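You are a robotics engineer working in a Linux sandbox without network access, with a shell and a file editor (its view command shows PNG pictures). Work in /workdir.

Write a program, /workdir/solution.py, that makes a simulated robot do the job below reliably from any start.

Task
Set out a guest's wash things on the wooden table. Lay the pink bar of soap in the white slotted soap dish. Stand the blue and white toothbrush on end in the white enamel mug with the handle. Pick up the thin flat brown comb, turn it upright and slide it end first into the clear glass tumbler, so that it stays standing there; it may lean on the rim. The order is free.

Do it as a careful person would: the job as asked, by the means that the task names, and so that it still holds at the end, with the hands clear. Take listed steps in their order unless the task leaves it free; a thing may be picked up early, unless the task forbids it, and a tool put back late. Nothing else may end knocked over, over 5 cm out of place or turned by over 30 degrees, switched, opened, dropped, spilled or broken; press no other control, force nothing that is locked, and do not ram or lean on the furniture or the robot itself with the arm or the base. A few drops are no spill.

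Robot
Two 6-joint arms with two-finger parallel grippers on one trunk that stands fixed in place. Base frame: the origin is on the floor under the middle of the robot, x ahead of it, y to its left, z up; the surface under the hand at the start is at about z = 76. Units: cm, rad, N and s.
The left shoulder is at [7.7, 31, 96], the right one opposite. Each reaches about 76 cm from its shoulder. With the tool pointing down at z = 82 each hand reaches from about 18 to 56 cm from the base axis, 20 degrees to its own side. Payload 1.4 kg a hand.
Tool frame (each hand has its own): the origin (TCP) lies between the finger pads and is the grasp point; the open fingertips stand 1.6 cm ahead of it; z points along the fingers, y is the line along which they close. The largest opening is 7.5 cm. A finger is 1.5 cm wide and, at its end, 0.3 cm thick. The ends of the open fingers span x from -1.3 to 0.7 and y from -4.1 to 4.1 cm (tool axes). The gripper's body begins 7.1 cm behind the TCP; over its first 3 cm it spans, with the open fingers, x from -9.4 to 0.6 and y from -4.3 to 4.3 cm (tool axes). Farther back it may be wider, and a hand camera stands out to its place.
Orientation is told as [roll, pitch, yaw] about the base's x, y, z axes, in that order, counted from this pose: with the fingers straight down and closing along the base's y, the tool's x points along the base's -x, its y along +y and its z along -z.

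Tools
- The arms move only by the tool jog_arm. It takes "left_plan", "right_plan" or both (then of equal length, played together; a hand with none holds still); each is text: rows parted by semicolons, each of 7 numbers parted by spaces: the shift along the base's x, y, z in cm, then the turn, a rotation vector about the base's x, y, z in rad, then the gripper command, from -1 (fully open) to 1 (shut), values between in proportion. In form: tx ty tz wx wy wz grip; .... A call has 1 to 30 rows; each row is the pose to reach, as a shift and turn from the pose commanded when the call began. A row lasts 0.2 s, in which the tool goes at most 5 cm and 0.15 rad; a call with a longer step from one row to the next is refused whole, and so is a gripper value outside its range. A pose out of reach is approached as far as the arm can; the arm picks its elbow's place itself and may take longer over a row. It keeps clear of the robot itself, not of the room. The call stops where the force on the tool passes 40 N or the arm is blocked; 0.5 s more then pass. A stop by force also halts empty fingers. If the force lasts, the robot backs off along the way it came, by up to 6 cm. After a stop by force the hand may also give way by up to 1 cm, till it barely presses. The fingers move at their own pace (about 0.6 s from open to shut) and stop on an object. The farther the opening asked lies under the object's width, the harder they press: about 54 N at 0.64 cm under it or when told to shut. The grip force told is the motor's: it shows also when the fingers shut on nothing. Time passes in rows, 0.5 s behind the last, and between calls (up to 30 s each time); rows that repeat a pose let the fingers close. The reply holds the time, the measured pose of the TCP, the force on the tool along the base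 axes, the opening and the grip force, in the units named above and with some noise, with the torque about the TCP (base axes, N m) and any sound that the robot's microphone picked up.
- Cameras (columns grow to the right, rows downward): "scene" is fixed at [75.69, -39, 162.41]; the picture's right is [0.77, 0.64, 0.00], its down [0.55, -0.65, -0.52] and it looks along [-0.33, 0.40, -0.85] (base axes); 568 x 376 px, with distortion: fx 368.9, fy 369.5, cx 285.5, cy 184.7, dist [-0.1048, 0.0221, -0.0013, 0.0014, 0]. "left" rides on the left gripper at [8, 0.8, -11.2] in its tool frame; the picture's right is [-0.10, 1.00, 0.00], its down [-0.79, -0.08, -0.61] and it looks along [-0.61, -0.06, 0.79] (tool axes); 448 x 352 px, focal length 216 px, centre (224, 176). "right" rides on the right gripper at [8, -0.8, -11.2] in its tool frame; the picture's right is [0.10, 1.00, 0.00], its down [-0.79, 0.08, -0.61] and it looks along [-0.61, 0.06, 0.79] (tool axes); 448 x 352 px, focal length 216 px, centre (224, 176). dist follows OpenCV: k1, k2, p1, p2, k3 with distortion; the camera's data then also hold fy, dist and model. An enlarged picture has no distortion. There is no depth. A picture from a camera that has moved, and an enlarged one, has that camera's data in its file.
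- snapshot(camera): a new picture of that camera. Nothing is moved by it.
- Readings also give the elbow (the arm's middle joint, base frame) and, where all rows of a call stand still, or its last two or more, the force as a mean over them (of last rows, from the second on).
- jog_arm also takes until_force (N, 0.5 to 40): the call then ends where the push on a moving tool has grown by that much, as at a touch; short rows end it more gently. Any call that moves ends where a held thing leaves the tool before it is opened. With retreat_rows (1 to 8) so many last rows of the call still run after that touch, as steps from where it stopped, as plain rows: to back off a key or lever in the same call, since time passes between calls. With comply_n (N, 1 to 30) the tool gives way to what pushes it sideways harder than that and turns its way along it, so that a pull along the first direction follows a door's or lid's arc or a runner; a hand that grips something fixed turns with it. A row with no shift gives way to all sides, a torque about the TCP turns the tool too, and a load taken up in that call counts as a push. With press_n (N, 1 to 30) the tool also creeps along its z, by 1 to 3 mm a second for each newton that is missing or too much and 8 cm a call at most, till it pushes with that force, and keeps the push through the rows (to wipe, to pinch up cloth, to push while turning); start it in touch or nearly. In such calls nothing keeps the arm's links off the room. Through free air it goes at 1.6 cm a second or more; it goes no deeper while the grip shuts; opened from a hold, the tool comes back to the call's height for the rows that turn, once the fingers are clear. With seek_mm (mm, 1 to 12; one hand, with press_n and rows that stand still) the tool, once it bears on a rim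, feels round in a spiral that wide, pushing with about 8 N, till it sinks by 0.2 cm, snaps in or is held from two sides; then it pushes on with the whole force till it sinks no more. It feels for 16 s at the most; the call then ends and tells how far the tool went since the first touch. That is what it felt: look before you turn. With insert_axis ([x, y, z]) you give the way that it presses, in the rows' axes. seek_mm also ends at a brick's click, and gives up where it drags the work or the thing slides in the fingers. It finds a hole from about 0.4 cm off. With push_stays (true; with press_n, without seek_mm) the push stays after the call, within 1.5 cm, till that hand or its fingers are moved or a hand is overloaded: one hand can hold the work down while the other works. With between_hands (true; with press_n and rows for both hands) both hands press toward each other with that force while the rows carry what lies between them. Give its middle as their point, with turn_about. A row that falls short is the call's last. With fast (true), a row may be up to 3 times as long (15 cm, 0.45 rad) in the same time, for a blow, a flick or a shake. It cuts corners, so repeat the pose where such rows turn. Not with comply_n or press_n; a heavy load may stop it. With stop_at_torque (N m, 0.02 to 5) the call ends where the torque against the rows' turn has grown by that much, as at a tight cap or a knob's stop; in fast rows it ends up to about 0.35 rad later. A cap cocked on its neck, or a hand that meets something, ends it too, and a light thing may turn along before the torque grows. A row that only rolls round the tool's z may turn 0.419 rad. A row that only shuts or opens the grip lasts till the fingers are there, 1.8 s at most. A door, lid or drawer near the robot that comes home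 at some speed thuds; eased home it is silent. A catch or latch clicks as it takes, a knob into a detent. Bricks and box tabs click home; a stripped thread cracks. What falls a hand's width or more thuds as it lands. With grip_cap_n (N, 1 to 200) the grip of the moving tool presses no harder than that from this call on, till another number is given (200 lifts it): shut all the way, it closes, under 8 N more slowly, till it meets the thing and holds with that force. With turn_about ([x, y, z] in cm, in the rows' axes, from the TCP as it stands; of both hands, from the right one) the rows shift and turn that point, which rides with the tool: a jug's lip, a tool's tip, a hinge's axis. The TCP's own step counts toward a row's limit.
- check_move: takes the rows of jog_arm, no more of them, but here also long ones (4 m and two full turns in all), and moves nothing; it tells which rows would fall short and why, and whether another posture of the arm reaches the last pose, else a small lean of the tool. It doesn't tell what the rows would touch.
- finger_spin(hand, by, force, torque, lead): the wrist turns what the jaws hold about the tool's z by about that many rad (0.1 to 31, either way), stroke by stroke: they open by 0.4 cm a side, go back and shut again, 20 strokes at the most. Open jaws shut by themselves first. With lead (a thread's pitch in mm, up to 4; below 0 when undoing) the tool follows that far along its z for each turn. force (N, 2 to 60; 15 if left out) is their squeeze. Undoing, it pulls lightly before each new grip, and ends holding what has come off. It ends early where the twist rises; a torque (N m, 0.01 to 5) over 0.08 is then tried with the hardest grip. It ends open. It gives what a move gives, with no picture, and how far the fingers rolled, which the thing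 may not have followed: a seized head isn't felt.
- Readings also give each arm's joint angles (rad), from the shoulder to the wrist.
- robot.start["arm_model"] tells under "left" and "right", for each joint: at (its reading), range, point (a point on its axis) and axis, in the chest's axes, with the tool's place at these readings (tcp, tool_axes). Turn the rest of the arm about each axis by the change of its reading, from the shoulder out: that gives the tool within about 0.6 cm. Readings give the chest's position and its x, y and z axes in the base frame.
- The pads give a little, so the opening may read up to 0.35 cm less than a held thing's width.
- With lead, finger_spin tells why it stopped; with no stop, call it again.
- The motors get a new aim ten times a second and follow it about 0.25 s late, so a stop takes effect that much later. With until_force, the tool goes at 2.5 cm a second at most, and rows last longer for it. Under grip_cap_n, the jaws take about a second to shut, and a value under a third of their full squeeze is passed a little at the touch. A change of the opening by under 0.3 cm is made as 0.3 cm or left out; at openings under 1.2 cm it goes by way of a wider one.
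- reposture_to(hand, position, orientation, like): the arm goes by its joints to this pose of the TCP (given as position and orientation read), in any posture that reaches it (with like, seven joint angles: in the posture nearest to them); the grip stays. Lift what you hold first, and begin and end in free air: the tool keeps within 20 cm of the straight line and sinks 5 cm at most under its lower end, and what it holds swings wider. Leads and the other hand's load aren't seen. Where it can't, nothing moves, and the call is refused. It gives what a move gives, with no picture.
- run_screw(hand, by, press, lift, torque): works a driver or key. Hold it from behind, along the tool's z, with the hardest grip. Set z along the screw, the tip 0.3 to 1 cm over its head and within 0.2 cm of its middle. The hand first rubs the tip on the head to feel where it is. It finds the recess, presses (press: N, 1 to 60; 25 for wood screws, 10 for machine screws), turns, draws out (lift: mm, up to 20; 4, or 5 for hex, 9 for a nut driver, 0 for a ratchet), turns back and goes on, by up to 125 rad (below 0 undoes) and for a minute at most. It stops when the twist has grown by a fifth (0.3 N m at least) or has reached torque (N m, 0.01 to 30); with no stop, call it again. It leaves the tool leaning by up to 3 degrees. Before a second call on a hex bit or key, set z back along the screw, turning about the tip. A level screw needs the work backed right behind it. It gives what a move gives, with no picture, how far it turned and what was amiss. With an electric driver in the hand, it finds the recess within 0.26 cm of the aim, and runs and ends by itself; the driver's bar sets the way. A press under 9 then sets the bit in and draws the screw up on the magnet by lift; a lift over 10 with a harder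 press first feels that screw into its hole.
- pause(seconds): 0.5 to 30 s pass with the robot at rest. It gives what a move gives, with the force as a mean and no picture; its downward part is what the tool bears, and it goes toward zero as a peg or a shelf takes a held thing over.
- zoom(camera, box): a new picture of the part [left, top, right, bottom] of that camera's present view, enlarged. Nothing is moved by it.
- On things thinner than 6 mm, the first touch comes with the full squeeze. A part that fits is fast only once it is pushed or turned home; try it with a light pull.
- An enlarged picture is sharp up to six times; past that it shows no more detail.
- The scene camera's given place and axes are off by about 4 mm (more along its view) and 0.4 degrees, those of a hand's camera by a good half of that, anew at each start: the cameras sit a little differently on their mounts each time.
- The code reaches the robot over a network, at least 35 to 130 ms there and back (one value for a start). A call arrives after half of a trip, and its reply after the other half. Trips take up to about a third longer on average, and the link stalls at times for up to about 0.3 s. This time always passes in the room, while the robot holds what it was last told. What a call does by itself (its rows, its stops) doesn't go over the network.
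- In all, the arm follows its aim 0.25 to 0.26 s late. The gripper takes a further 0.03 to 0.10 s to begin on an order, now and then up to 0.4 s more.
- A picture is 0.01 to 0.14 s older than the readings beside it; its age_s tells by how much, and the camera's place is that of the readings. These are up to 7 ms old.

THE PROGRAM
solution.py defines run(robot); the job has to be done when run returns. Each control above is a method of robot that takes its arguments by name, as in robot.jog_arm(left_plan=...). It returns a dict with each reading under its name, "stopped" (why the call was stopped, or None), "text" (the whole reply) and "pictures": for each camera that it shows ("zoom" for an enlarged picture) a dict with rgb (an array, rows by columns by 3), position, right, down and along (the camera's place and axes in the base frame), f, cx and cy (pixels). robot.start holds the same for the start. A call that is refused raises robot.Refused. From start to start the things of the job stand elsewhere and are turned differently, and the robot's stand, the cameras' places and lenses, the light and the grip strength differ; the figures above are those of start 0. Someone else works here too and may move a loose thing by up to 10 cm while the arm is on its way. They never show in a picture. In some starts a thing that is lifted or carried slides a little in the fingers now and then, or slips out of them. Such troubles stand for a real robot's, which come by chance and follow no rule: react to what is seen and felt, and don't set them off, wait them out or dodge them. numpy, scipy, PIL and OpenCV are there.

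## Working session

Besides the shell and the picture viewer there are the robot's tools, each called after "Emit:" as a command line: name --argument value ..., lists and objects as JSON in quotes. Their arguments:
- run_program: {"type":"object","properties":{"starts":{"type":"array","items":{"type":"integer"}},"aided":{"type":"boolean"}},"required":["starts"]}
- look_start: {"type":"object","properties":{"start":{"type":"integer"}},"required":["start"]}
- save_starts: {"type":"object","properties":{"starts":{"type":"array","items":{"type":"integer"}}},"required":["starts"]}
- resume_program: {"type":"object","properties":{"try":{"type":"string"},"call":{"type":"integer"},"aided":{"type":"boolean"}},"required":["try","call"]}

Start 0 reads:
time_s: 0.0
left_position: [27.39, 45.15, 96.13]
left_orientation: [0.009, 0.001, 0.002]
left_contact_force: [0.3, -0.4, -0.2]
left_wrist_torque: [0.07, 0.0, -0.02]
left_finger_gap: 7.5
left_grip_force: 0.1
left_joint angles: [-0.527, 0.103, 0.0, 1.792, 1.244, 1.58, -0.527]
left_elbow: [10.09, 32.39, 122.31]
right_position: [37.19, -23.04, 96.35]
right_orientation: [0.007, -0.004, 0.0]
right_contact_force: [0.0, -0.7, 0.7]
right_wrist_torque: [-0.02, 0.04, 0.0]
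right_finger_gap: 7.5
right_grip_force: 0.1
right_joint angles: [0.19, 0.344, 0.0, 1.485, 1.307, 1.564, 0.19]
right_elbow: [16.69, -27.9, 120.9]
chest position: [0.01, -0.01, 96.0]
chest axes: [[1.0, -0.0002, 0.0], [0.0002, 1.0, 0.0], [0.0, 0.0, 1.0]]
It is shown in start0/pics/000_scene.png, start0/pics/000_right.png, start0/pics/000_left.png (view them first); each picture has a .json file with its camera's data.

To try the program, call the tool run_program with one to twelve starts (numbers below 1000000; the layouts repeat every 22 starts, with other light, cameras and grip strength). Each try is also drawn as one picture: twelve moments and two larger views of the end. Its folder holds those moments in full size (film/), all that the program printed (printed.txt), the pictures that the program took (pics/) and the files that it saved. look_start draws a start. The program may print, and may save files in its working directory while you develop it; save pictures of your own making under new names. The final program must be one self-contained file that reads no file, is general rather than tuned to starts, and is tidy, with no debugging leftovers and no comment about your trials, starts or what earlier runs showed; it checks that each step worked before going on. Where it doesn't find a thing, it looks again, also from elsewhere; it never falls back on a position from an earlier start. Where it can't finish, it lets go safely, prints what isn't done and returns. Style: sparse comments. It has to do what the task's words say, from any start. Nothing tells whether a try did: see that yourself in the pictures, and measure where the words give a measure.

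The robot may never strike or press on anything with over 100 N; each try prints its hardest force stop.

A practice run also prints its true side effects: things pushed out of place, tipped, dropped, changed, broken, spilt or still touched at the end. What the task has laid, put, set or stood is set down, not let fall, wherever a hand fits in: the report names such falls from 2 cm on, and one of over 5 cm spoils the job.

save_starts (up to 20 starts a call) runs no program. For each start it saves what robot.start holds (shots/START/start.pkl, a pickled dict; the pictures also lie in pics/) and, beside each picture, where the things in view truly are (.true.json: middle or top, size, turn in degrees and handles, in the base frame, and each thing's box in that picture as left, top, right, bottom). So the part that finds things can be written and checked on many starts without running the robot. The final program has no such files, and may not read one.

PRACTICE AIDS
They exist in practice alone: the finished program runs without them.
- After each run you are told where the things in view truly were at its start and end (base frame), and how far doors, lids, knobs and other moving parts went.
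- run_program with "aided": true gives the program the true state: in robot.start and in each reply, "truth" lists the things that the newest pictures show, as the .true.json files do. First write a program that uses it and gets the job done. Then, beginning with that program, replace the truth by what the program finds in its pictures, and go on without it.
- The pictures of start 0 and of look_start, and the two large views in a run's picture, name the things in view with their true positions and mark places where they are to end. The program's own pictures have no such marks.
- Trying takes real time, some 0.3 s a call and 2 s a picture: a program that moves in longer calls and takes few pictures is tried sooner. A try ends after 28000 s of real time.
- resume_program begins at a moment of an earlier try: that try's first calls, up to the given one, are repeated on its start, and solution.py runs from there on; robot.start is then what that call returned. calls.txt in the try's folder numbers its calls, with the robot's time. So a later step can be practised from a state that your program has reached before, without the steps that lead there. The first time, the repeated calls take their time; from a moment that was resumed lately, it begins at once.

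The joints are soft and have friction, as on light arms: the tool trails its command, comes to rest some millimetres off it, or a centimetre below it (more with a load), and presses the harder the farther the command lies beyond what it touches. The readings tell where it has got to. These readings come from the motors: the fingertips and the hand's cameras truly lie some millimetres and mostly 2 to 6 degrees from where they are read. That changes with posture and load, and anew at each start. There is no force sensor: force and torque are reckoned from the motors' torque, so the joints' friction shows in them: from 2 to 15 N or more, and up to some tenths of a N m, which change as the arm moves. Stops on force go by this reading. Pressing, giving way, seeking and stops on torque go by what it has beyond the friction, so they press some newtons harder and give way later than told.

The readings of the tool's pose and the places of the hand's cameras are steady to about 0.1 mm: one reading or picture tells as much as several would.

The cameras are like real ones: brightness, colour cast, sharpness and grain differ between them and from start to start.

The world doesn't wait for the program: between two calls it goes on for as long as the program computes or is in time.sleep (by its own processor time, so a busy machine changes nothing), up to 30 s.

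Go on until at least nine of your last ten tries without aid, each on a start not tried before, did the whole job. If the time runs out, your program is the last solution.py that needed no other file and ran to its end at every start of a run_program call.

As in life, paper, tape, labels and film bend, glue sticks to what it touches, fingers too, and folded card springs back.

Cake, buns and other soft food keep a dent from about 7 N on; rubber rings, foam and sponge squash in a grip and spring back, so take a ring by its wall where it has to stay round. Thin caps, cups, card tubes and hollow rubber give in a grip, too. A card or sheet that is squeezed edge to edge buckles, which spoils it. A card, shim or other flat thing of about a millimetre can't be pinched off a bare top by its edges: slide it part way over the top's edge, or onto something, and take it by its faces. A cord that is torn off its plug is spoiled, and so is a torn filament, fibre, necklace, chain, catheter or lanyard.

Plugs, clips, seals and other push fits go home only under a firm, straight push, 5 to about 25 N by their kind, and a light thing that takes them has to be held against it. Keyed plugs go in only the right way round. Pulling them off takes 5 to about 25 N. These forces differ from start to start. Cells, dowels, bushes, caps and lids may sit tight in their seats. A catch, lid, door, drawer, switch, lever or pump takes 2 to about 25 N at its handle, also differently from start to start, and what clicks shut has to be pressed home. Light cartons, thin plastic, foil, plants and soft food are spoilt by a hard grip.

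```bash
cd /workdir; ls -laR . | head -50; cat start0/pics/*.json; nproc; free -g; python3 -c "import cv2, scipy, numpy, sys; print(cv2.__version__, scipy.__version__, numpy.__version__, sys.version)"; pip list 2>/dev/null
```

```text
.:
total 16
drwxr-xr-x  4 agent agent 4096 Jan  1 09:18 .
drwxr-xr-x 22 root  root  4096 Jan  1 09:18 ..
drwxr-xr-x  2 agent agent 4096 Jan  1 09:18 pics
drwxr-xr-x  3 agent agent 4096 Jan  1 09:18 start0

./pics:
total 8
drwxr-xr-x 2 agent agent 4096 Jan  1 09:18 .
drwxr-xr-x 4 agent agent 4096 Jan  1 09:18 ..

./start0:
total 12
drwxr-xr-x 3 agent agent 4096 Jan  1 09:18 .
drwxr-xr-x 4 agent agent 4096 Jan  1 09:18 ..
drwxr-xr-x 2 agent agent 4096 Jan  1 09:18 pics

./start0/pics:
total 780
drwxr-xr-x 2 agent agent   4096 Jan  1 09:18 .
drwxr-xr-x 3 agent agent   4096 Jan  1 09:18 ..
-rw-r--r-- 1 agent agent    196 Jan  1  1970 000_left.json
-rw-r--r-- 1 agent agent 228502 Jan  1  1970 000_left.png
-rw-r--r-- 1 agent agent    196 Jan  1  1970 000_right.json
-rw-r--r-- 1 agent agent 225921 Jan  1  1970 000_right.png
-rw-r--r-- 1 agent agent    273 Jan  1  1970 000_scene.json
-rw-r--r-- 1 agent agent 318466 Jan  1  1970 000_scene.png
{"position": [19.42, 45.83, 107.41], "right": [0.0957, 0.9954, 0.0089], "down": [0.788, -0.0812, 0.6103], "along": [0.6082, -0.0514, -0.7921], "f": 216.4, "cx": 224.0, "cy": 176.0, "age_s": 0.091}{"position": [29.13, -23.97, 107.52], "right": [-0.0977, 0.9952, 0.0075], "down": [0.7845, 0.0723, 0.6159], "along": [0.6124, 0.066, -0.7878], "f": 216.4, "cx": 224.0, "cy": 176.0, "age_s": 0.073}{"position": [75.69, -39.0, 162.41], "right": [0.7652, 0.6437, 0.0], "down": [0.5502, -0.6541, -0.5191], "along": [-0.3342, 0.3972, -0.8547], "f": 368.9, "cx": 285.5, "cy": 184.7, "fy": 369.5, "dist": [-0.1048, 0.0221, -0.0013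, 0.0014, 0], "model": "radial", "age_s": 0.09}2
               total        used        free      shared  buff/cache   available
Mem:               3           0           3           0           0           3
Swap:              0           0           0
4.12.0 1.16.1 2.3.5 3.13.15 (main, Aug  5 2026, 12:25:43) [GCC 15.3.0]
```

View /workdir/start0/pics/000_scene.png

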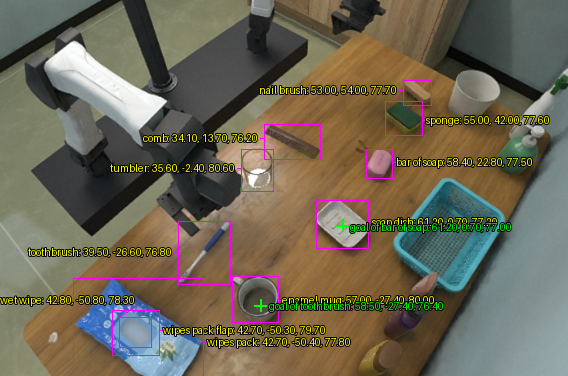

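View /workdir/start0/pics/000_right.png

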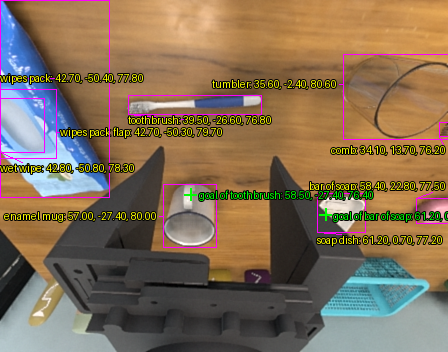

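View /workdir/start0/pics/000_left.png

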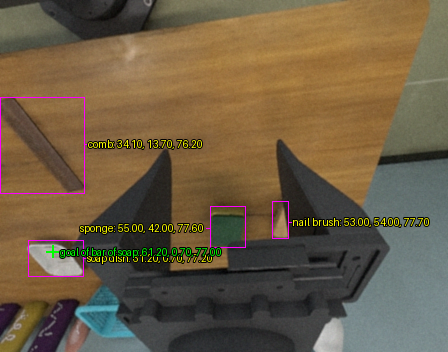

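Emit:
save_starts --starts '[0,1,2,3,4,5,6,7,8,9,10,11,12,13,14,15,16,17,18,19]'

```text
shots/0: start.pkl, pics/000_scene.true.json, pics/000_right.true.json, pics/000_left.true.json
shots/1: start.pkl, pics/000_scene.true.json, pics/000_right.true.json, pics/000_left.true.json
shots/2: start.pkl, pics/000_scene.true.json, pics/000_right.true.json, pics/000_left.true.json
shots/3: start.pkl, pics/000_scene.true.json, pics/000_right.true.json, pics/000_left.true.json
shots/4: start.pkl, pics/000_scene.true.json, pics/000_right.true.json, pics/000_left.true.json
shots/5: start.pkl, pics/000_scene.true.json, pics/000_right.true.json, pics/000_left.true.json
shots/6: start.pkl, pics/000_scene.true.json, pics/000_right.true.json, pics/000_left.true.json
shots/7: start.pkl, pics/000_scene.true.json, pics/000_right.true.json, pics/000_left.true.json
shots/8: start.pkl, pics/000_scene.true.json, pics/000_right.true.json, pics/000_left.true.json
shots/9: start.pkl, pics/000_scene.true.json, pics/000_right.true.json, pics/000_left.true.json
shots/10: start.pkl, pics/000_scene.true.json, pics/000_right.true.json, pics/000_left.true.json
shots/11: start.pkl, pics/000_scene.true.json, pics/000_right.true.json, pics/000_left.true.json
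shots/12: start.pkl, pics/000_scene.true.json, pics/000_right.true.json, pics/000_left.true.json
shots/13: start.pkl, pics/000_scene.true.json, pics/000_right.true.json, pics/000_left.true.json
shots/14: start.pkl, pics/000_scene.true.json, pics/000_right.true.json, pics/000_left.true.json
shots/15: start.pkl, pics/000_scene.true.json, pics/000_right.true.json, pics/000_left.true.json
shots/16: start.pkl, pics/000_scene.true.json, pics/000_right.true.json, pics/000_left.true.json
shots/17: start.pkl, pics/000_scene.true.json, pics/000_right.true.json, pics/000_left.true.json
shots/18: start.pkl, pics/000_scene.true.json, pics/000_right.true.json, pics/000_left.true.json
shots/19: start.pkl, pics/000_scene.true.json, pics/000_right.true.json, pics/000_left.true.json
```

```bash
cd /workdir; ls -la shots/0 shots/0/pics; cat shots/0/pics/000_scene.true.json; python3 -c "
import pickle,pprint
d=pickle.load(open('shots/0/start.pkl','rb'))
for k,v in d.items():
    if k=='pictures':
        for c,p in v.items(): print(c,{a:(b if a!='rgb' else b.shape) for a,b in p.items()})
    else: print(k, v)
"
```

```text
shots/0:
total 1568
drwxr-xr-x  3 agent agent    4096 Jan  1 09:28 .
drwxr-xr-x 22 agent agent    4096 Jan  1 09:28 ..
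drwxr-xr-x  2 agent agent    4096 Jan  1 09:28 pics
-rw-r--r--  1 agent agent 1591674 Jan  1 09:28 start.pkl

shots/0/pics:
total 788
drwxr-xr-x 2 agent agent   4096 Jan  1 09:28 .
drwxr-xr-x 3 agent agent   4096 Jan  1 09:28 ..
-rw-r--r-- 1 agent agent    196 Jan  1  1970 000_left.json
-rw-r--r-- 1 agent agent 240319 Jan  1  1970 000_left.png
-rw-r--r-- 1 agent agent   2074 Jan  1  1970 000_left.true.json
-rw-r--r-- 1 agent agent    196 Jan  1  1970 000_right.json
-rw-r--r-- 1 agent agent 220290 Jan  1  1970 000_right.png
-rw-r--r-- 1 agent agent   2211 Jan  1  1970 000_right.true.json
-rw-r--r-- 1 agent agent    273 Jan  1  1970 000_scene.json
-rw-r--r-- 1 agent agent 310919 Jan  1  1970 000_scene.png
-rw-r--r-- 1 agent agent   2281 Jan  1  1970 000_scene.true.json
{"time_s": 0.0, "things": [{"name": "bar of soap", "centre": [58.4, 22.8, 77.5], "size": [8.7, 5.7, 3.0], "yaw": -79.0, "tilt": 0, "foot_top_z": [76.0, 79.0], "box": [366, 149, 392, 178]}, {"name": "soap dish", "top": [61.2, 0.7, 77.0], "size": [9.1, 5.6], "yaw": -6.0}, {"name": "toothbrush", "centre": [39.5, -26.6, 76.8], "size": [19.0, 1.5, 1.7], "yaw": -84.0, "tilt": 0, "foot_top_z": [76.0, 77.7], "handles": [[39.1, -22.8, 76.4]], "box": [178, 221, 230, 284]}, {"name": "mug", "top": [58.5, -27.4, 76.4], "size": [5.7, 5.7], "yaw": -179.0}, {"name": "comb", "centre": [34.1, 13.7, 76.2], "size": [17.5, 4.0, 0.4], "yaw": 7.0, "tilt": 0, "foot_top_z": [76.0, 76.4], "box": [264, 124, 320, 159]}, {"name": "tumbler", "centre": [35.6, -2.4, 80.6], "size": [8.0, 7.8, 9.2], "yaw": -108.0, "tilt": 0, "foot_top_z": [76.0, 85.2], "box": [241, 149, 273, 191]}, {"name": "enamel mug", "centre": [57.0, -27.4, 80.0], "size": [11.8, 8.6, 8.0], "yaw": -179.0, "tilt": 0, "foot_top_z": [76.0, 84.0], "handles": [[51.3, -27.5, 81.1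]], "box": [232, 276, 278, 322]}, {"name": "wipes pack flap", "centre": [42.7, -50.3, 79.7], "handles": [[42.1, -46.8, 79.7]], "moves": "turns", "axis": [0.99, 0.17, 0.0], "pivot": [43.2, -53.2, 79.7], "now": -0.0, "shut_open": [0.0, 176.0], "box": [112, 310, 159, 355]}, {"name": "nail brush", "centre": [53.0, 54.0, 77.7], "size": [9.5, 3.6, 3.4], "yaw": -15.0, "tilt": 0, "foot_top_z": [76.0, 79.4], "box": [403, 80, 431, 105]}, {"name": "sponge", "centre": [55.0, 42.0, 77.6], "corners": [[59.9, 44.2, 76.3], [51.1, 45.7, 76.3], [50.1, 39.8, 77.7], [58.9, 38.3, 78.9]], "top_z": 79.2, "box": [385, 101, 422, 135]}, {"name": "wipes pack", "centre": [42.7, -50.4, 77.8], "size": [27.3, 12.8, 3.6], "yaw": -170.0, "tilt": 0, "foot_top_z": [76.0, 79.6], "box": [73, 278, 203, 389]}, {"name": "wet wipe", "centre": [42.8, -50.8, 78.3], "corners": [[52.4, -53.4, 78.2], [50.8, -44.2, 78.3], [33.0, -47.2, 78.3], [34.6, -56.5, 78.2]], "top_z": 78.4, "own_corners": [[50.8, -44.2, 78.3], [33.0, -47.2, 78.3], [33.7, -50.9, 78.4], [51.4, -47.9, 78.4]], "lies_open": 0.66, "box": [119, 317, 151, 347]}, {"name": "soap dish", "centre": [61.2, 0.7, 77.2], "size": [12.5, 9.0, 2.4], "yaw": -6.0, "tilt": 0, "foot_top_z": [76.0, 78.4], "box": [316, 200, 368, 248]}]}stopped None
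text time_s: 0.0
left_position: [27.39, 45.15, 96.13]
left_orientation: [0.009, 0.001, 0.002]
left_contact_force: [0.3, -0.4, -0.2]
left_wrist_torque: [0.07, 0.0, -0.02]
left_finger_gap: 7.5
left_grip_force: 0.1
left_joint angles: [-0.527, 0.103, 0.0, 1.792, 1.244, 1.58, -0.527]
left_elbow: [10.09, 32.39, 122.31]
right_position: [37.19, -23.04, 96.35]
right_orientation: [0.007, -0.004, 0.0]
right_contact_force: [0.0, -0.7, 0.7]
right_wrist_torque: [-0.02, 0.04, 0.0]
right_finger_gap: 7.5
right_grip_force: 0.1
right_joint angles: [0.19, 0.344, 0.0, 1.485, 1.307, 1.564, 0.19]
right_elbow: [16.69, -27.9, 120.9]
chest position: [0.01, -0.01, 96.0]
chest axes: [[1.0, -0.0002, 0.0], [0.0002, 1.0, 0.0], [0.0, 0.0, 1.0]]
time_s 0.0
left_position [27.39, 45.15, 96.13]
left_orientation [0.009, 0.001, 0.002]
left_contact_force [0.3, -0.4, -0.2]
left_wrist_torque [0.07, 0.0, -0.02]
left_finger_gap 7.5
left_grip_force 0.1
left_joint angles [-0.527, 0.103, 0.0, 1.792, 1.244, 1.58, -0.527]
left_elbow [10.09, 32.39, 122.31]
right_position [37.19, -23.04, 96.35]
right_orientation [0.007, -0.004, 0.0]
right_contact_force [0.0, -0.7, 0.7]
right_wrist_torque [-0.02, 0.04, 0.0]
right_finger_gap 7.5
right_grip_force 0.1
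right_joint angles [0.19, 0.344, 0.0, 1.485, 1.307, 1.564, 0.19]
right_elbow [16.69, -27.9, 120.9]
chest position [0.01, -0.01, 96.0]
chest axes [[1.0, -0.0002, 0.0], [0.0002, 1.0, 0.0], [0.0, 0.0, 1.0]]
scene {'position': array([ 75.69, -39.  , 162.41]), 'right': array([0.7652, 0.6437, 0.    ]), 'down': array([ 0.5502, -0.6541, -0.5191]), 'along': array([-0.3342,  0.3972, -0.8547]), 'f': 368.9, 'cx': 285.5, 'cy': 184.7, 'fy': 369.5, 'dist': array([-0.1048,  0.0221, -0.0013,  0.0014,  0.    ]), 'model': 'radial', 'age_s': 0.09, 'rgb': (376, 568, 3)}
right {'position': array([ 29.13, -23.97, 107.52]), 'right': array([-0.0977,  0.9952,  0.0075]), 'down': array([0.7845, 0.0723, 0.6159]), 'along': array([ 0.6124,  0.066 , -0.7878]), 'f': 216.4, 'cx': 224.0, 'cy': 176.0, 'age_s': 0.073, 'rgb': (352, 448, 3)}
left {'position': array([ 19.42,  45.83, 107.41]), 'right': array([0.0957, 0.9954, 0.0089]), 'down': array([ 0.788 , -0.0812,  0.6103]), 'along': array([ 0.6082, -0.0514, -0.7921]), 'f': 216.4, 'cx': 224.0, 'cy': 176.0, 'age_s': 0.091, 'rgb': (352, 448, 3)}
arm_model {'left': {'at': [-0.52744, 0.1021, 0.0, 1.79158, 1.24442, 1.57882, -0.52622], 'range': [[-2.58309, 3.01942], [-1.53589, 2.05949], [0.0, 0.0], [0.03491, 3.05433], [-1.53589, 1.53589], [0.03491, 3.10669], [-2.05949, 2.05949]], 'point': [[6.0, 30.0, -4.09], [7.73, 31.0, 0.0], [7.73, 31.0, 0.0], [10.06, 32.36, 26.26], [31.78, 45.01, 24.18], [35.21, 47.02, 16.79], [31.79, 45.06, 13.25]], 'axis': [[0.0, 0.0, -1.0], [-0.5034, 0.8641, 0.0], [0.0, 0.0, 0.0], [-0.5034, 0.8641, 0.0], [-0.5034, 0.8641, 0.0], [0.8641, 0.5034, 0.0034], [0.0011, -0.0086, 1.0]], 'slides': [False, False, False, False, False, False, False], 'tcp': [27.38, 45.16, 0.15], 'tool_axes': [[-1.0, -0.0012, 0.0011], [-0.0012, 1.0, 0.0086], [-0.0011, 0.0086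, -1.0]]}, 'right': {'at': [0.19007, 0.34366, 0.0, 1.4858, 1.30673, 1.56434, 0.19059], 'range': [[-2.58309, 3.01942], [-1.53589, 2.05949], [0.0, 0.0], [0.03491, 3.05433], [-1.53589, 1.53589], [0.03491, 3.10669], [-2.05949, 2.05949]], 'point': [[6.0, -30.0, -4.09], [7.96, -29.62, 0.0], [7.96, -29.62, 0.0], [16.7, -27.94, 24.86], [41.46, -23.17, 24.39], [45.38, -22.42, 17.01], [41.52, -23.14, 13.46]], 'axis': [[0.0, 0.0, 1.0], [-0.189, 0.982, 0.0], [0.0, 0.0, 0.0], [-0.189, 0.982, 0.0], [-0.189, 0.982, 0.0], [-0.982, -0.189, -0.0055], [0.0041, 0.0074, -1.0]], 'slides': [False, False, False, False, False, False, False], 'tcp': [37.17, -23.04, 0.34], 'tool_axes': [[-1.0, 0.0005, -0.0041], [0.0004, 1.0, 0.0074], [0.0041, 0.0074, -1.0]]}}
```

Emit:
save_starts --starts '[20,21,22,23,24,25,26,27,28,29,30,31,32,33,34,35,36,37,38,39]'

```text
shots/20: start.pkl, pics/000_scene.true.json, pics/000_right.true.json, pics/000_left.true.json
shots/21: start.pkl, pics/000_scene.true.json, pics/000_right.true.json, pics/000_left.true.json
shots/22: start.pkl, pics/000_scene.true.json, pics/000_right.true.json, pics/000_left.true.json
shots/23: start.pkl, pics/000_scene.true.json, pics/000_right.true.json, pics/000_left.true.json
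shots/24: start.pkl, pics/000_scene.true.json, pics/000_right.true.json, pics/000_left.true.json
shots/25: start.pkl, pics/000_scene.true.json, pics/000_right.true.json, pics/000_left.true.json
shots/26: start.pkl, pics/000_scene.true.json, pics/000_right.true.json, pics/000_left.true.json
shots/27: start.pkl, pics/000_scene.true.json, pics/000_right.true.json, pics/000_left.true.json
shots/28: start.pkl, pics/000_scene.true.json, pics/000_right.true.json, pics/000_left.true.json
shots/29: start.pkl, pics/000_scene.true.json, pics/000_right.true.json, pics/000_left.true.json
shots/30: start.pkl, pics/000_scene.true.json, pics/000_right.true.json, pics/000_left.true.json
shots/31: start.pkl, pics/000_scene.true.json, pics/000_right.true.json, pics/000_left.true.json
shots/32: start.pkl, pics/000_scene.true.json, pics/000_right.true.json, pics/000_left.true.json
shots/33: start.pkl, pics/000_scene.true.json, pics/000_right.true.json, pics/000_left.true.json
shots/34: start.pkl, pics/000_scene.true.json, pics/000_right.true.json, pics/000_left.true.json
shots/35: start.pkl, pics/000_scene.true.json, pics/000_right.true.json, pics/000_left.true.json
shots/36: start.pkl, pics/000_scene.true.json, pics/000_right.true.json, pics/000_left.true.json
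shots/37: start.pkl, pics/000_scene.true.json, pics/000_right.true.json, pics/000_left.true.json
shots/38: start.pkl, pics/000_scene.true.json, pics/000_right.true.json, pics/000_left.true.json
shots/39: start.pkl, pics/000_scene.true.json, pics/000_right.true.json, pics/000_left.true.json
```

```bash
cd /workdir; mkdir -p dev; cat > dev/mont.py <<'E'
import sys, cv2, numpy as np
def mont(files, out, cols=3, scale=1.0, labels=None):
    ims=[cv2.imread(f) if isinstance(f,str) else f for f in files]
    h=max(i.shape[0] for i in ims); w=max(i.shape[1] for i in ims)
    rows=(len(ims)+cols-1)//cols
    M=np.zeros((rows*h,cols*w,3),np.uint8)
    for k,i in enumerate(ims):
        r,c=divmod(k,cols); M[r*h:r*h+i.shape[0],c*w:c*w+i.shape[1]]=i
        if labels: cv2.putText(M,str(labels[k]),(c*w+4,r*h+16),0,0.55,(0,255,255),2)
    if scale!=1: M=cv2.resize(M,None,fx=scale,fy=scale,interpolation=cv2.INTER_AREA if scale<1 else cv2.INTER_CUBIC)
    cv2.imwrite(out,M)
if __name__=='__main__':
    mont(sys.argv[3:],sys.argv[1],int(sys.argv[2]),labels=[f.split('/')[-1][:-4] for f in sys.argv[3:]])
E
python3 -c "
import sys; sys.path.insert(0,'dev')
from mont import mont
for k in range(2):
    s=list(range(k*12,k*12+12))
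    mont([f'shots/{i}/pics/000_scene.png' for i in s],f'dev/m{k}.png',3,labels=s)
import json,pickle
for s in range(40):
    T={}
    for c in ['scene','left','right']:
        for t in json.load(open(f'shots/{s}/pics/000_{c}.true.json'))['things']:
            if 'centre' in t: T[t['name']]=t
    print(s,' | '.join('%s %s %s %s'%(n[:5],T[n]['centre'][:2],T[n]['size'],int(T[n]['yaw'])) if n in T else n+' NONE' for n in ['bar of soap','soap dish','toothbrush','enamel mug','comb','tumbler']).replace(', ',','))
"
```

```text
0 bar o [58.4,22.8] [8.7,5.7,3.0] -79 | soap  [61.2,0.7] [12.5,9.0,2.4] -6 | tooth [39.5,-26.6] [19.0,1.5,1.7] -84 | ename [57.0,-27.4] [11.8,8.6,8.0] -179 | comb [34.1,13.7] [17.5,4.0,0.4] 7 | tumbl [35.6,-2.4] [8.0,7.8,9.2] -108
1 bar o [33.2,22.0] [8.7,5.7,3.0] -90 | soap  [56.4,9.8] [12.5,9.0,2.4] 5 | tooth [23.0,-34.3] [19.0,1.5,1.7] -90 | ename [55.7,-6.6] [11.8,8.6,8.0] 34 | comb [32.4,11.3] [17.5,4.0,0.4] 12 | tumbl [32.2,-15.5] [8.0,7.8,9.2] -116
2 bar o [43.4,6.9] [8.7,5.7,3.0] -95 | soap dish NONE | tooth [27.0,-37.2] [19.0,1.5,1.7] -53 | ename [52.2,-35.9] [11.8,8.6,8.0] 142 | comb [32.7,-4.2] [17.5,4.0,0.4] 107 | tumbl [28.3,-19.3] [8.0,7.8,9.2] -98
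3 bar o [51.7,10.5] [8.7,5.7,3.0] -121 | soap  [58.9,-2.3] [12.5,9.0,2.4] 16 | tooth [24.9,-35.1] [19.0,1.5,1.7] 116 | ename [62.2,-24.2] [11.8,8.6,8.0] 95 | comb [25.7,9.3] [17.5,4.0,0.4] 152 | tumbl [29.2,-16.8] [8.0,7.8,9.2] 10
4 bar o [53.1,16.6] [8.7,5.7,3.0] -142 | soap  [58.8,-0.3] [12.5,9.0,2.4] -137 | tooth [31.5,-29.4] [19.0,1.5,1.7] -51 | ename [67.8,-20.4] [11.8,8.6,8.0] 35 | comb [35.8,9.2] [17.5,4.0,0.4] 0 | tumbl [43.2,-13.5] [8.0,7.8,9.2] 94
5 bar o [52.4,23.5] [8.7,5.7,3.0] -154 | soap  [56.8,4.3] [12.5,9.0,2.4] -131 | tooth [30.3,-32.0] [19.0,1.5,1.7] 143 | ename [53.6,-19.4] [11.8,8.6,8.0] -94 | comb [24.3,3.6] [17.5,4.0,0.4] 68 | tumbl [37.2,-9.4] [8.0,7.8,9.2] 51
6 bar o [57.9,30.3] [8.7,5.7,3.0] 149 | soap dish NONE | tooth [50.7,-27.4] [19.0,1.5,1.7] -69 | enamel mug NONE | comb [33.5,8.8] [17.5,4.0,0.4] 71 | tumbl [52.5,-7.9] [8.0,7.8,9.2] 137
7 bar o [41.6,27.0] [8.7,5.7,3.0] -90 | soap  [56.8,9.1] [12.5,9.0,2.4] -4 | tooth [42.9,-20.2] [19.0,1.5,1.7] 6 | ename [60.5,-12.3] [11.8,8.6,8.0] 77 | comb [32.0,14.6] [17.5,4.0,0.4] 92 | tumbl [37.6,0.3] [8.0,7.8,9.2] -92
8 bar o [43.9,26.0] [8.7,5.7,3.0] 90 | soap  [56.9,20.5] [12.5,9.0,2.4] 9 | tooth [22.8,-27.3] [19.0,1.5,1.7] -89 | ename [53.3,-1.1] [11.8,8.6,8.0] 96 | comb [25.7,17.3] [17.5,4.0,0.4] 4 | tumbl [26.5,2.5] [8.0,7.8,9.2] -35
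9 bar o [50.8,27.2] [8.7,5.7,3.0] 73 | soap  [55.9,13.3] [12.5,9.0,2.4] 163 | tooth [28.5,-27.4] [19.0,1.5,1.7] 37 | ename [50.2,-10.1] [11.8,8.6,8.0] -52 | comb [38.6,19.3] [17.5,4.0,0.4] 96 | tumbl [30.5,2.6] [8.0,7.8,9.2] -137
10 bar o [60.1,24.5] [8.7,5.7,3.0] 117 | soap  [58.6,0.8] [12.5,9.0,2.4] 127 | tooth [23.9,-25.1] [19.0,1.5,1.7] -13 | ename [56.3,-28.2] [11.8,8.6,8.0] 174 | comb [31.8,3.3] [17.5,4.0,0.4] -85 | tumbl [44.3,4.4] [8.0,7.8,9.2] -18
11 bar o [41.5,26.8] [8.7,5.7,3.0] 112 | soap  [49.0,12.5] [12.5,9.0,2.4] 180 | tooth [21.9,-25.1] [19.0,1.5,1.7] 111 | ename [40.6,-11.7] [11.8,8.6,8.0] 65 | comb [25.4,12.5] [17.5,4.0,0.4] 29 | tumbl [19.9,-7.3] [8.0,7.8,9.2] -93
12 bar o [47.1,22.0] [8.7,5.7,3.0] 136 | soap  [55.1,7.3] [12.5,9.0,2.4] -123 | tooth [34.8,-13.0] [19.0,1.5,1.7] -78 | ename [58.0,-20.5] [11.8,8.6,8.0] 124 | comb [29.5,19.4] [17.5,4.0,0.4] 66 | tumbl [43.2,-11.0] [8.0,7.8,9.2] -180
13 bar o [43.4,16.7] [8.7,5.7,3.0] 163 | soap  [58.0,17.9] [12.5,9.0,2.4] 76 | tooth [31.1,-13.4] [19.0,1.5,1.7] -15 | ename [62.9,-12.0] [11.8,8.6,8.0] -35 | comb [27.2,19.4] [17.5,4.0,0.4] 157 | tumbl [35.2,1.4] [8.0,7.8,9.2] 71
14 bar o [51.4,21.3] [8.7,5.7,3.0] -60 | soap  [62.7,1.5] [12.5,9.0,2.4] -49 | tooth [39.7,-25.1] [19.0,1.5,1.7] -101 | ename [58.8,-17.4] [11.8,8.6,8.0] 113 | comb [27.9,12.8] [17.5,4.0,0.4] 136 | tumbl [25.4,-9.2] [8.0,7.8,9.2] -106
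15 bar o [46.4,22.0] [8.7,5.7,3.0] -90 | soap dish NONE | tooth [44.2,-20.8] [19.0,1.5,1.7] 100 | ename [60.6,-13.7] [11.8,8.6,8.0] -116 | comb [38.2,14.1] [17.5,4.0,0.4] -79 | tumbl [39.7,-4.9] [8.0,7.8,9.2] 3
16 bar o [31.4,17.0] [8.7,5.7,3.0] -90 | soap  [53.6,1.7] [12.5,9.0,2.4] -41 | tooth [22.7,-28.0] [19.0,1.5,1.7] -126 | ename [51.0,-17.6] [11.8,8.6,8.0] 160 | comb [22.2,7.7] [17.5,4.0,0.4] 94 | tumbl [23.2,-12.1] [8.0,7.8,9.2] -72
17 bar o [51.4,15.6] [8.7,5.7,3.0] -15 | soap  [68.5,7.4] [12.5,9.0,2.4] -33 | tooth [32.9,-17.0] [19.0,1.5,1.7] 172 | ename [51.9,-5.8] [11.8,8.6,8.0] 105 | comb [33.2,16.2] [17.5,4.0,0.4] 72 | tumbl [38.9,-8.5] [8.0,7.8,9.2] 83
18 bar o [56.2,21.9] [8.7,5.7,3.0] 105 | soap  [61.4,0.5] [12.5,9.0,2.4] 87 | tooth [50.5,-31.0] [19.0,1.5,1.7] 53 | ename [65.3,-15.0] [11.8,8.6,8.0] -138 | comb [40.8,11.6] [17.5,4.0,0.4] 22 | tumbl [50.2,-7.2] [8.0,7.8,9.2] -89
19 bar o [57.3,23.2] [8.7,5.7,3.0] -148 | soap  [51.2,-11.6] [12.5,9.0,2.4] -90 | tooth [39.4,-30.5] [19.0,1.5,1.7] -135 | ename [65.4,-16.6] [11.8,8.6,8.0] -60 | comb [34.8,18.1] [17.5,4.0,0.4] 61 | tumbl [28.8,-13.4] [8.0,7.8,9.2] -54
20 bar o [53.4,15.1] [8.7,5.7,3.0] -103 | soap  [58.2,1.0] [12.5,9.0,2.4] 12 | tooth [25.3,-20.4] [19.0,1.5,1.7] 38 | ename [53.3,-31.6] [11.8,8.6,8.0] -155 | comb [40.6,-10.4] [17.5,4.0,0.4] 68 | tumbl [51.7,-12.2] [8.0,7.8,9.2] -99
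21 bar o [40.1,28.9] [8.7,5.7,3.0] -148 | soap  [55.5,9.8] [12.5,9.0,2.4] -94 | tooth [39.6,-28.0] [19.0,1.5,1.7] 58 | ename [54.8,-8.9] [11.8,8.6,8.0] -164 | comb [32.4,16.3] [17.5,4.0,0.4] -162 | tumbl [30.9,-1.4] [8.0,7.8,9.2] 43
22 bar o [58.4,22.8] [8.7,5.7,3.0] -79 | soap  [61.2,0.7] [12.5,9.0,2.4] -6 | tooth [39.5,-26.6] [19.0,1.5,1.7] -84 | ename [57.0,-27.4] [11.8,8.6,8.0] -179 | comb [34.1,13.7] [17.5,4.0,0.4] 7 | tumbl [35.6,-2.4] [8.0,7.8,9.2] -108
23 bar o [33.2,22.0] [8.7,5.7,3.0] -90 | soap  [56.4,9.8] [12.5,9.0,2.4] 5 | tooth [23.0,-34.3] [19.0,1.5,1.7] -90 | ename [55.7,-6.6] [11.8,8.6,8.0] 34 | comb [32.4,11.3] [17.5,4.0,0.4] 12 | tumbl [32.2,-15.5] [8.0,7.8,9.2] -116
24 bar o [43.4,6.9] [8.7,5.7,3.0] -95 | soap  [54.7,-1.6] [12.5,9.0,2.4] 116 | tooth [27.0,-37.2] [19.0,1.5,1.7] -53 | ename [52.2,-35.9] [11.8,8.6,8.0] 142 | comb [32.7,-4.2] [17.5,4.0,0.4] 107 | tumbl [28.3,-19.3] [8.0,7.8,9.2] -98
25 bar o [51.7,10.5] [8.7,5.7,3.0] -121 | soap  [58.9,-2.3] [12.5,9.0,2.4] 16 | tooth [24.9,-35.1] [19.0,1.5,1.7] 116 | ename [62.2,-24.2] [11.8,8.6,8.0] 95 | comb [25.7,9.3] [17.5,4.0,0.4] 152 | tumbl [29.2,-16.8] [8.0,7.8,9.2] 10
26 bar o [53.1,16.6] [8.7,5.7,3.0] -142 | soap  [58.8,-0.3] [12.5,9.0,2.4] -137 | tooth [31.5,-29.4] [19.0,1.5,1.7] -51 | enamel mug NONE | comb [35.8,9.2] [17.5,4.0,0.4] 0 | tumbl [43.2,-13.5] [8.0,7.8,9.2] 94
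27 bar o [52.4,23.5] [8.7,5.7,3.0] -154 | soap  [56.8,4.3] [12.5,9.0,2.4] -131 | tooth [30.3,-32.0] [19.0,1.5,1.7] 143 | ename [53.6,-19.4] [11.8,8.6,8.0] -94 | comb [24.3,3.6] [17.5,4.0,0.4] 68 | tumbl [37.2,-9.4] [8.0,7.8,9.2] 51
28 bar o [57.9,30.3] [8.7,5.7,3.0] 149 | soap  [64.6,8.3] [12.5,9.0,2.4] 128 | tooth [50.7,-27.4] [19.0,1.5,1.7] -69 | ename [72.0,-20.3] [11.8,8.6,8.0] 81 | comb [33.5,8.8] [17.5,4.0,0.4] 71 | tumbl [52.5,-7.9] [8.0,7.8,9.2] 137
29 bar o [41.6,27.0] [8.7,5.7,3.0] -90 | soap  [56.8,9.1] [12.5,9.0,2.4] -4 | tooth [42.9,-20.2] [19.0,1.5,1.7] 6 | ename [60.5,-12.4] [11.8,8.6,8.0] 77 | comb [32.0,14.6] [17.5,4.0,0.4] 92 | tumbl [37.6,0.3] [8.0,7.8,9.2] -92
30 bar o [43.9,26.0] [8.7,5.7,3.0] 90 | soap  [56.9,20.5] [12.5,9.0,2.4] 9 | tooth [22.8,-27.3] [19.0,1.5,1.7] -89 | ename [53.3,-1.1] [11.8,8.6,8.0] 96 | comb [25.7,17.3] [17.5,4.0,0.4] 4 | tumbl [26.5,2.5] [8.0,7.8,9.2] -35
31 bar o [50.8,27.2] [8.7,5.7,3.0] 73 | soap dish NONE | tooth [28.5,-27.4] [19.0,1.5,1.7] 37 | ename [50.2,-10.1] [11.8,8.6,8.0] -52 | comb [38.6,19.3] [17.5,4.0,0.4] 96 | tumbl [30.5,2.6] [8.0,7.8,9.2] -137
32 bar o [60.1,24.5] [8.7,5.7,3.0] 117 | soap  [58.6,0.8] [12.5,9.0,2.4] 127 | tooth [23.9,-25.1] [19.0,1.5,1.7] -13 | ename [56.3,-28.2] [11.8,8.6,8.0] 174 | comb [31.8,3.3] [17.5,4.0,0.4] -85 | tumbl [44.3,4.4] [8.0,7.8,9.2] -18
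33 bar o [41.5,26.8] [8.7,5.7,3.0] 112 | soap  [49.0,12.5] [12.5,9.0,2.4] 180 | tooth [21.9,-25.1] [19.0,1.5,1.7] 111 | ename [40.6,-11.7] [11.8,8.6,8.0] 65 | comb [25.4,12.5] [17.5,4.0,0.4] 29 | tumbl [19.9,-7.3] [8.0,7.8,9.2] -93
34 bar o [47.1,22.0] [8.7,5.7,3.0] 136 | soap  [55.1,7.3] [12.5,9.0,2.4] -123 | tooth [34.8,-13.0] [19.0,1.5,1.7] -78 | ename [58.0,-20.5] [11.8,8.6,8.0] 124 | comb [29.5,19.4] [17.5,4.0,0.4] 66 | tumbl [43.2,-11.0] [8.0,7.8,9.2] -180
35 bar o [43.4,16.7] [8.7,5.7,3.0] 162 | soap  [58.0,17.9] [12.5,9.0,2.4] 76 | tooth [31.1,-13.4] [19.0,1.5,1.7] -15 | ename [62.9,-12.0] [11.8,8.6,8.0] -35 | comb [27.2,19.4] [17.5,4.0,0.4] 157 | tumbl [35.2,1.4] [8.0,7.8,9.2] 71
36 bar o [51.4,21.3] [8.7,5.7,3.0] -60 | soap  [62.7,1.5] [12.5,9.0,2.4] -49 | tooth [39.7,-25.1] [19.0,1.5,1.7] -101 | ename [58.8,-17.4] [11.8,8.6,8.0] 113 | comb [27.9,12.8] [17.5,4.0,0.4] 136 | tumbl [25.4,-9.2] [8.0,7.8,9.2] -106
37 bar o [46.4,22.0] [8.7,5.7,3.0] -90 | soap dish NONE | tooth [44.2,-20.8] [19.0,1.5,1.7] 100 | ename [60.6,-13.7] [11.8,8.6,8.0] -116 | comb [38.2,14.1] [17.5,4.0,0.4] -79 | tumbl [39.7,-4.9] [8.0,7.8,9.2] 3
38 bar o [31.4,17.0] [8.7,5.7,3.0] -90 | soap  [53.6,1.7] [12.5,9.0,2.4] -41 | tooth [22.7,-28.0] [19.0,1.5,1.7] -126 | ename [51.0,-17.6] [11.8,8.6,8.0] 160 | comb [22.2,7.7] [17.5,4.0,0.4] 94 | tumbl [23.2,-12.1] [8.0,7.8,9.2] -72
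39 bar o [51.4,15.6] [8.7,5.7,3.0] -15 | soap dish NONE | tooth [32.9,-17.0] [19.0,1.5,1.7] 172 | ename [51.9,-5.8] [11.8,8.6,8.0] 105 | comb [33.2,16.2] [17.5,4.0,0.4] 72 | tumbl [38.9,-8.5] [8.0,7.8,9.2] 83
```

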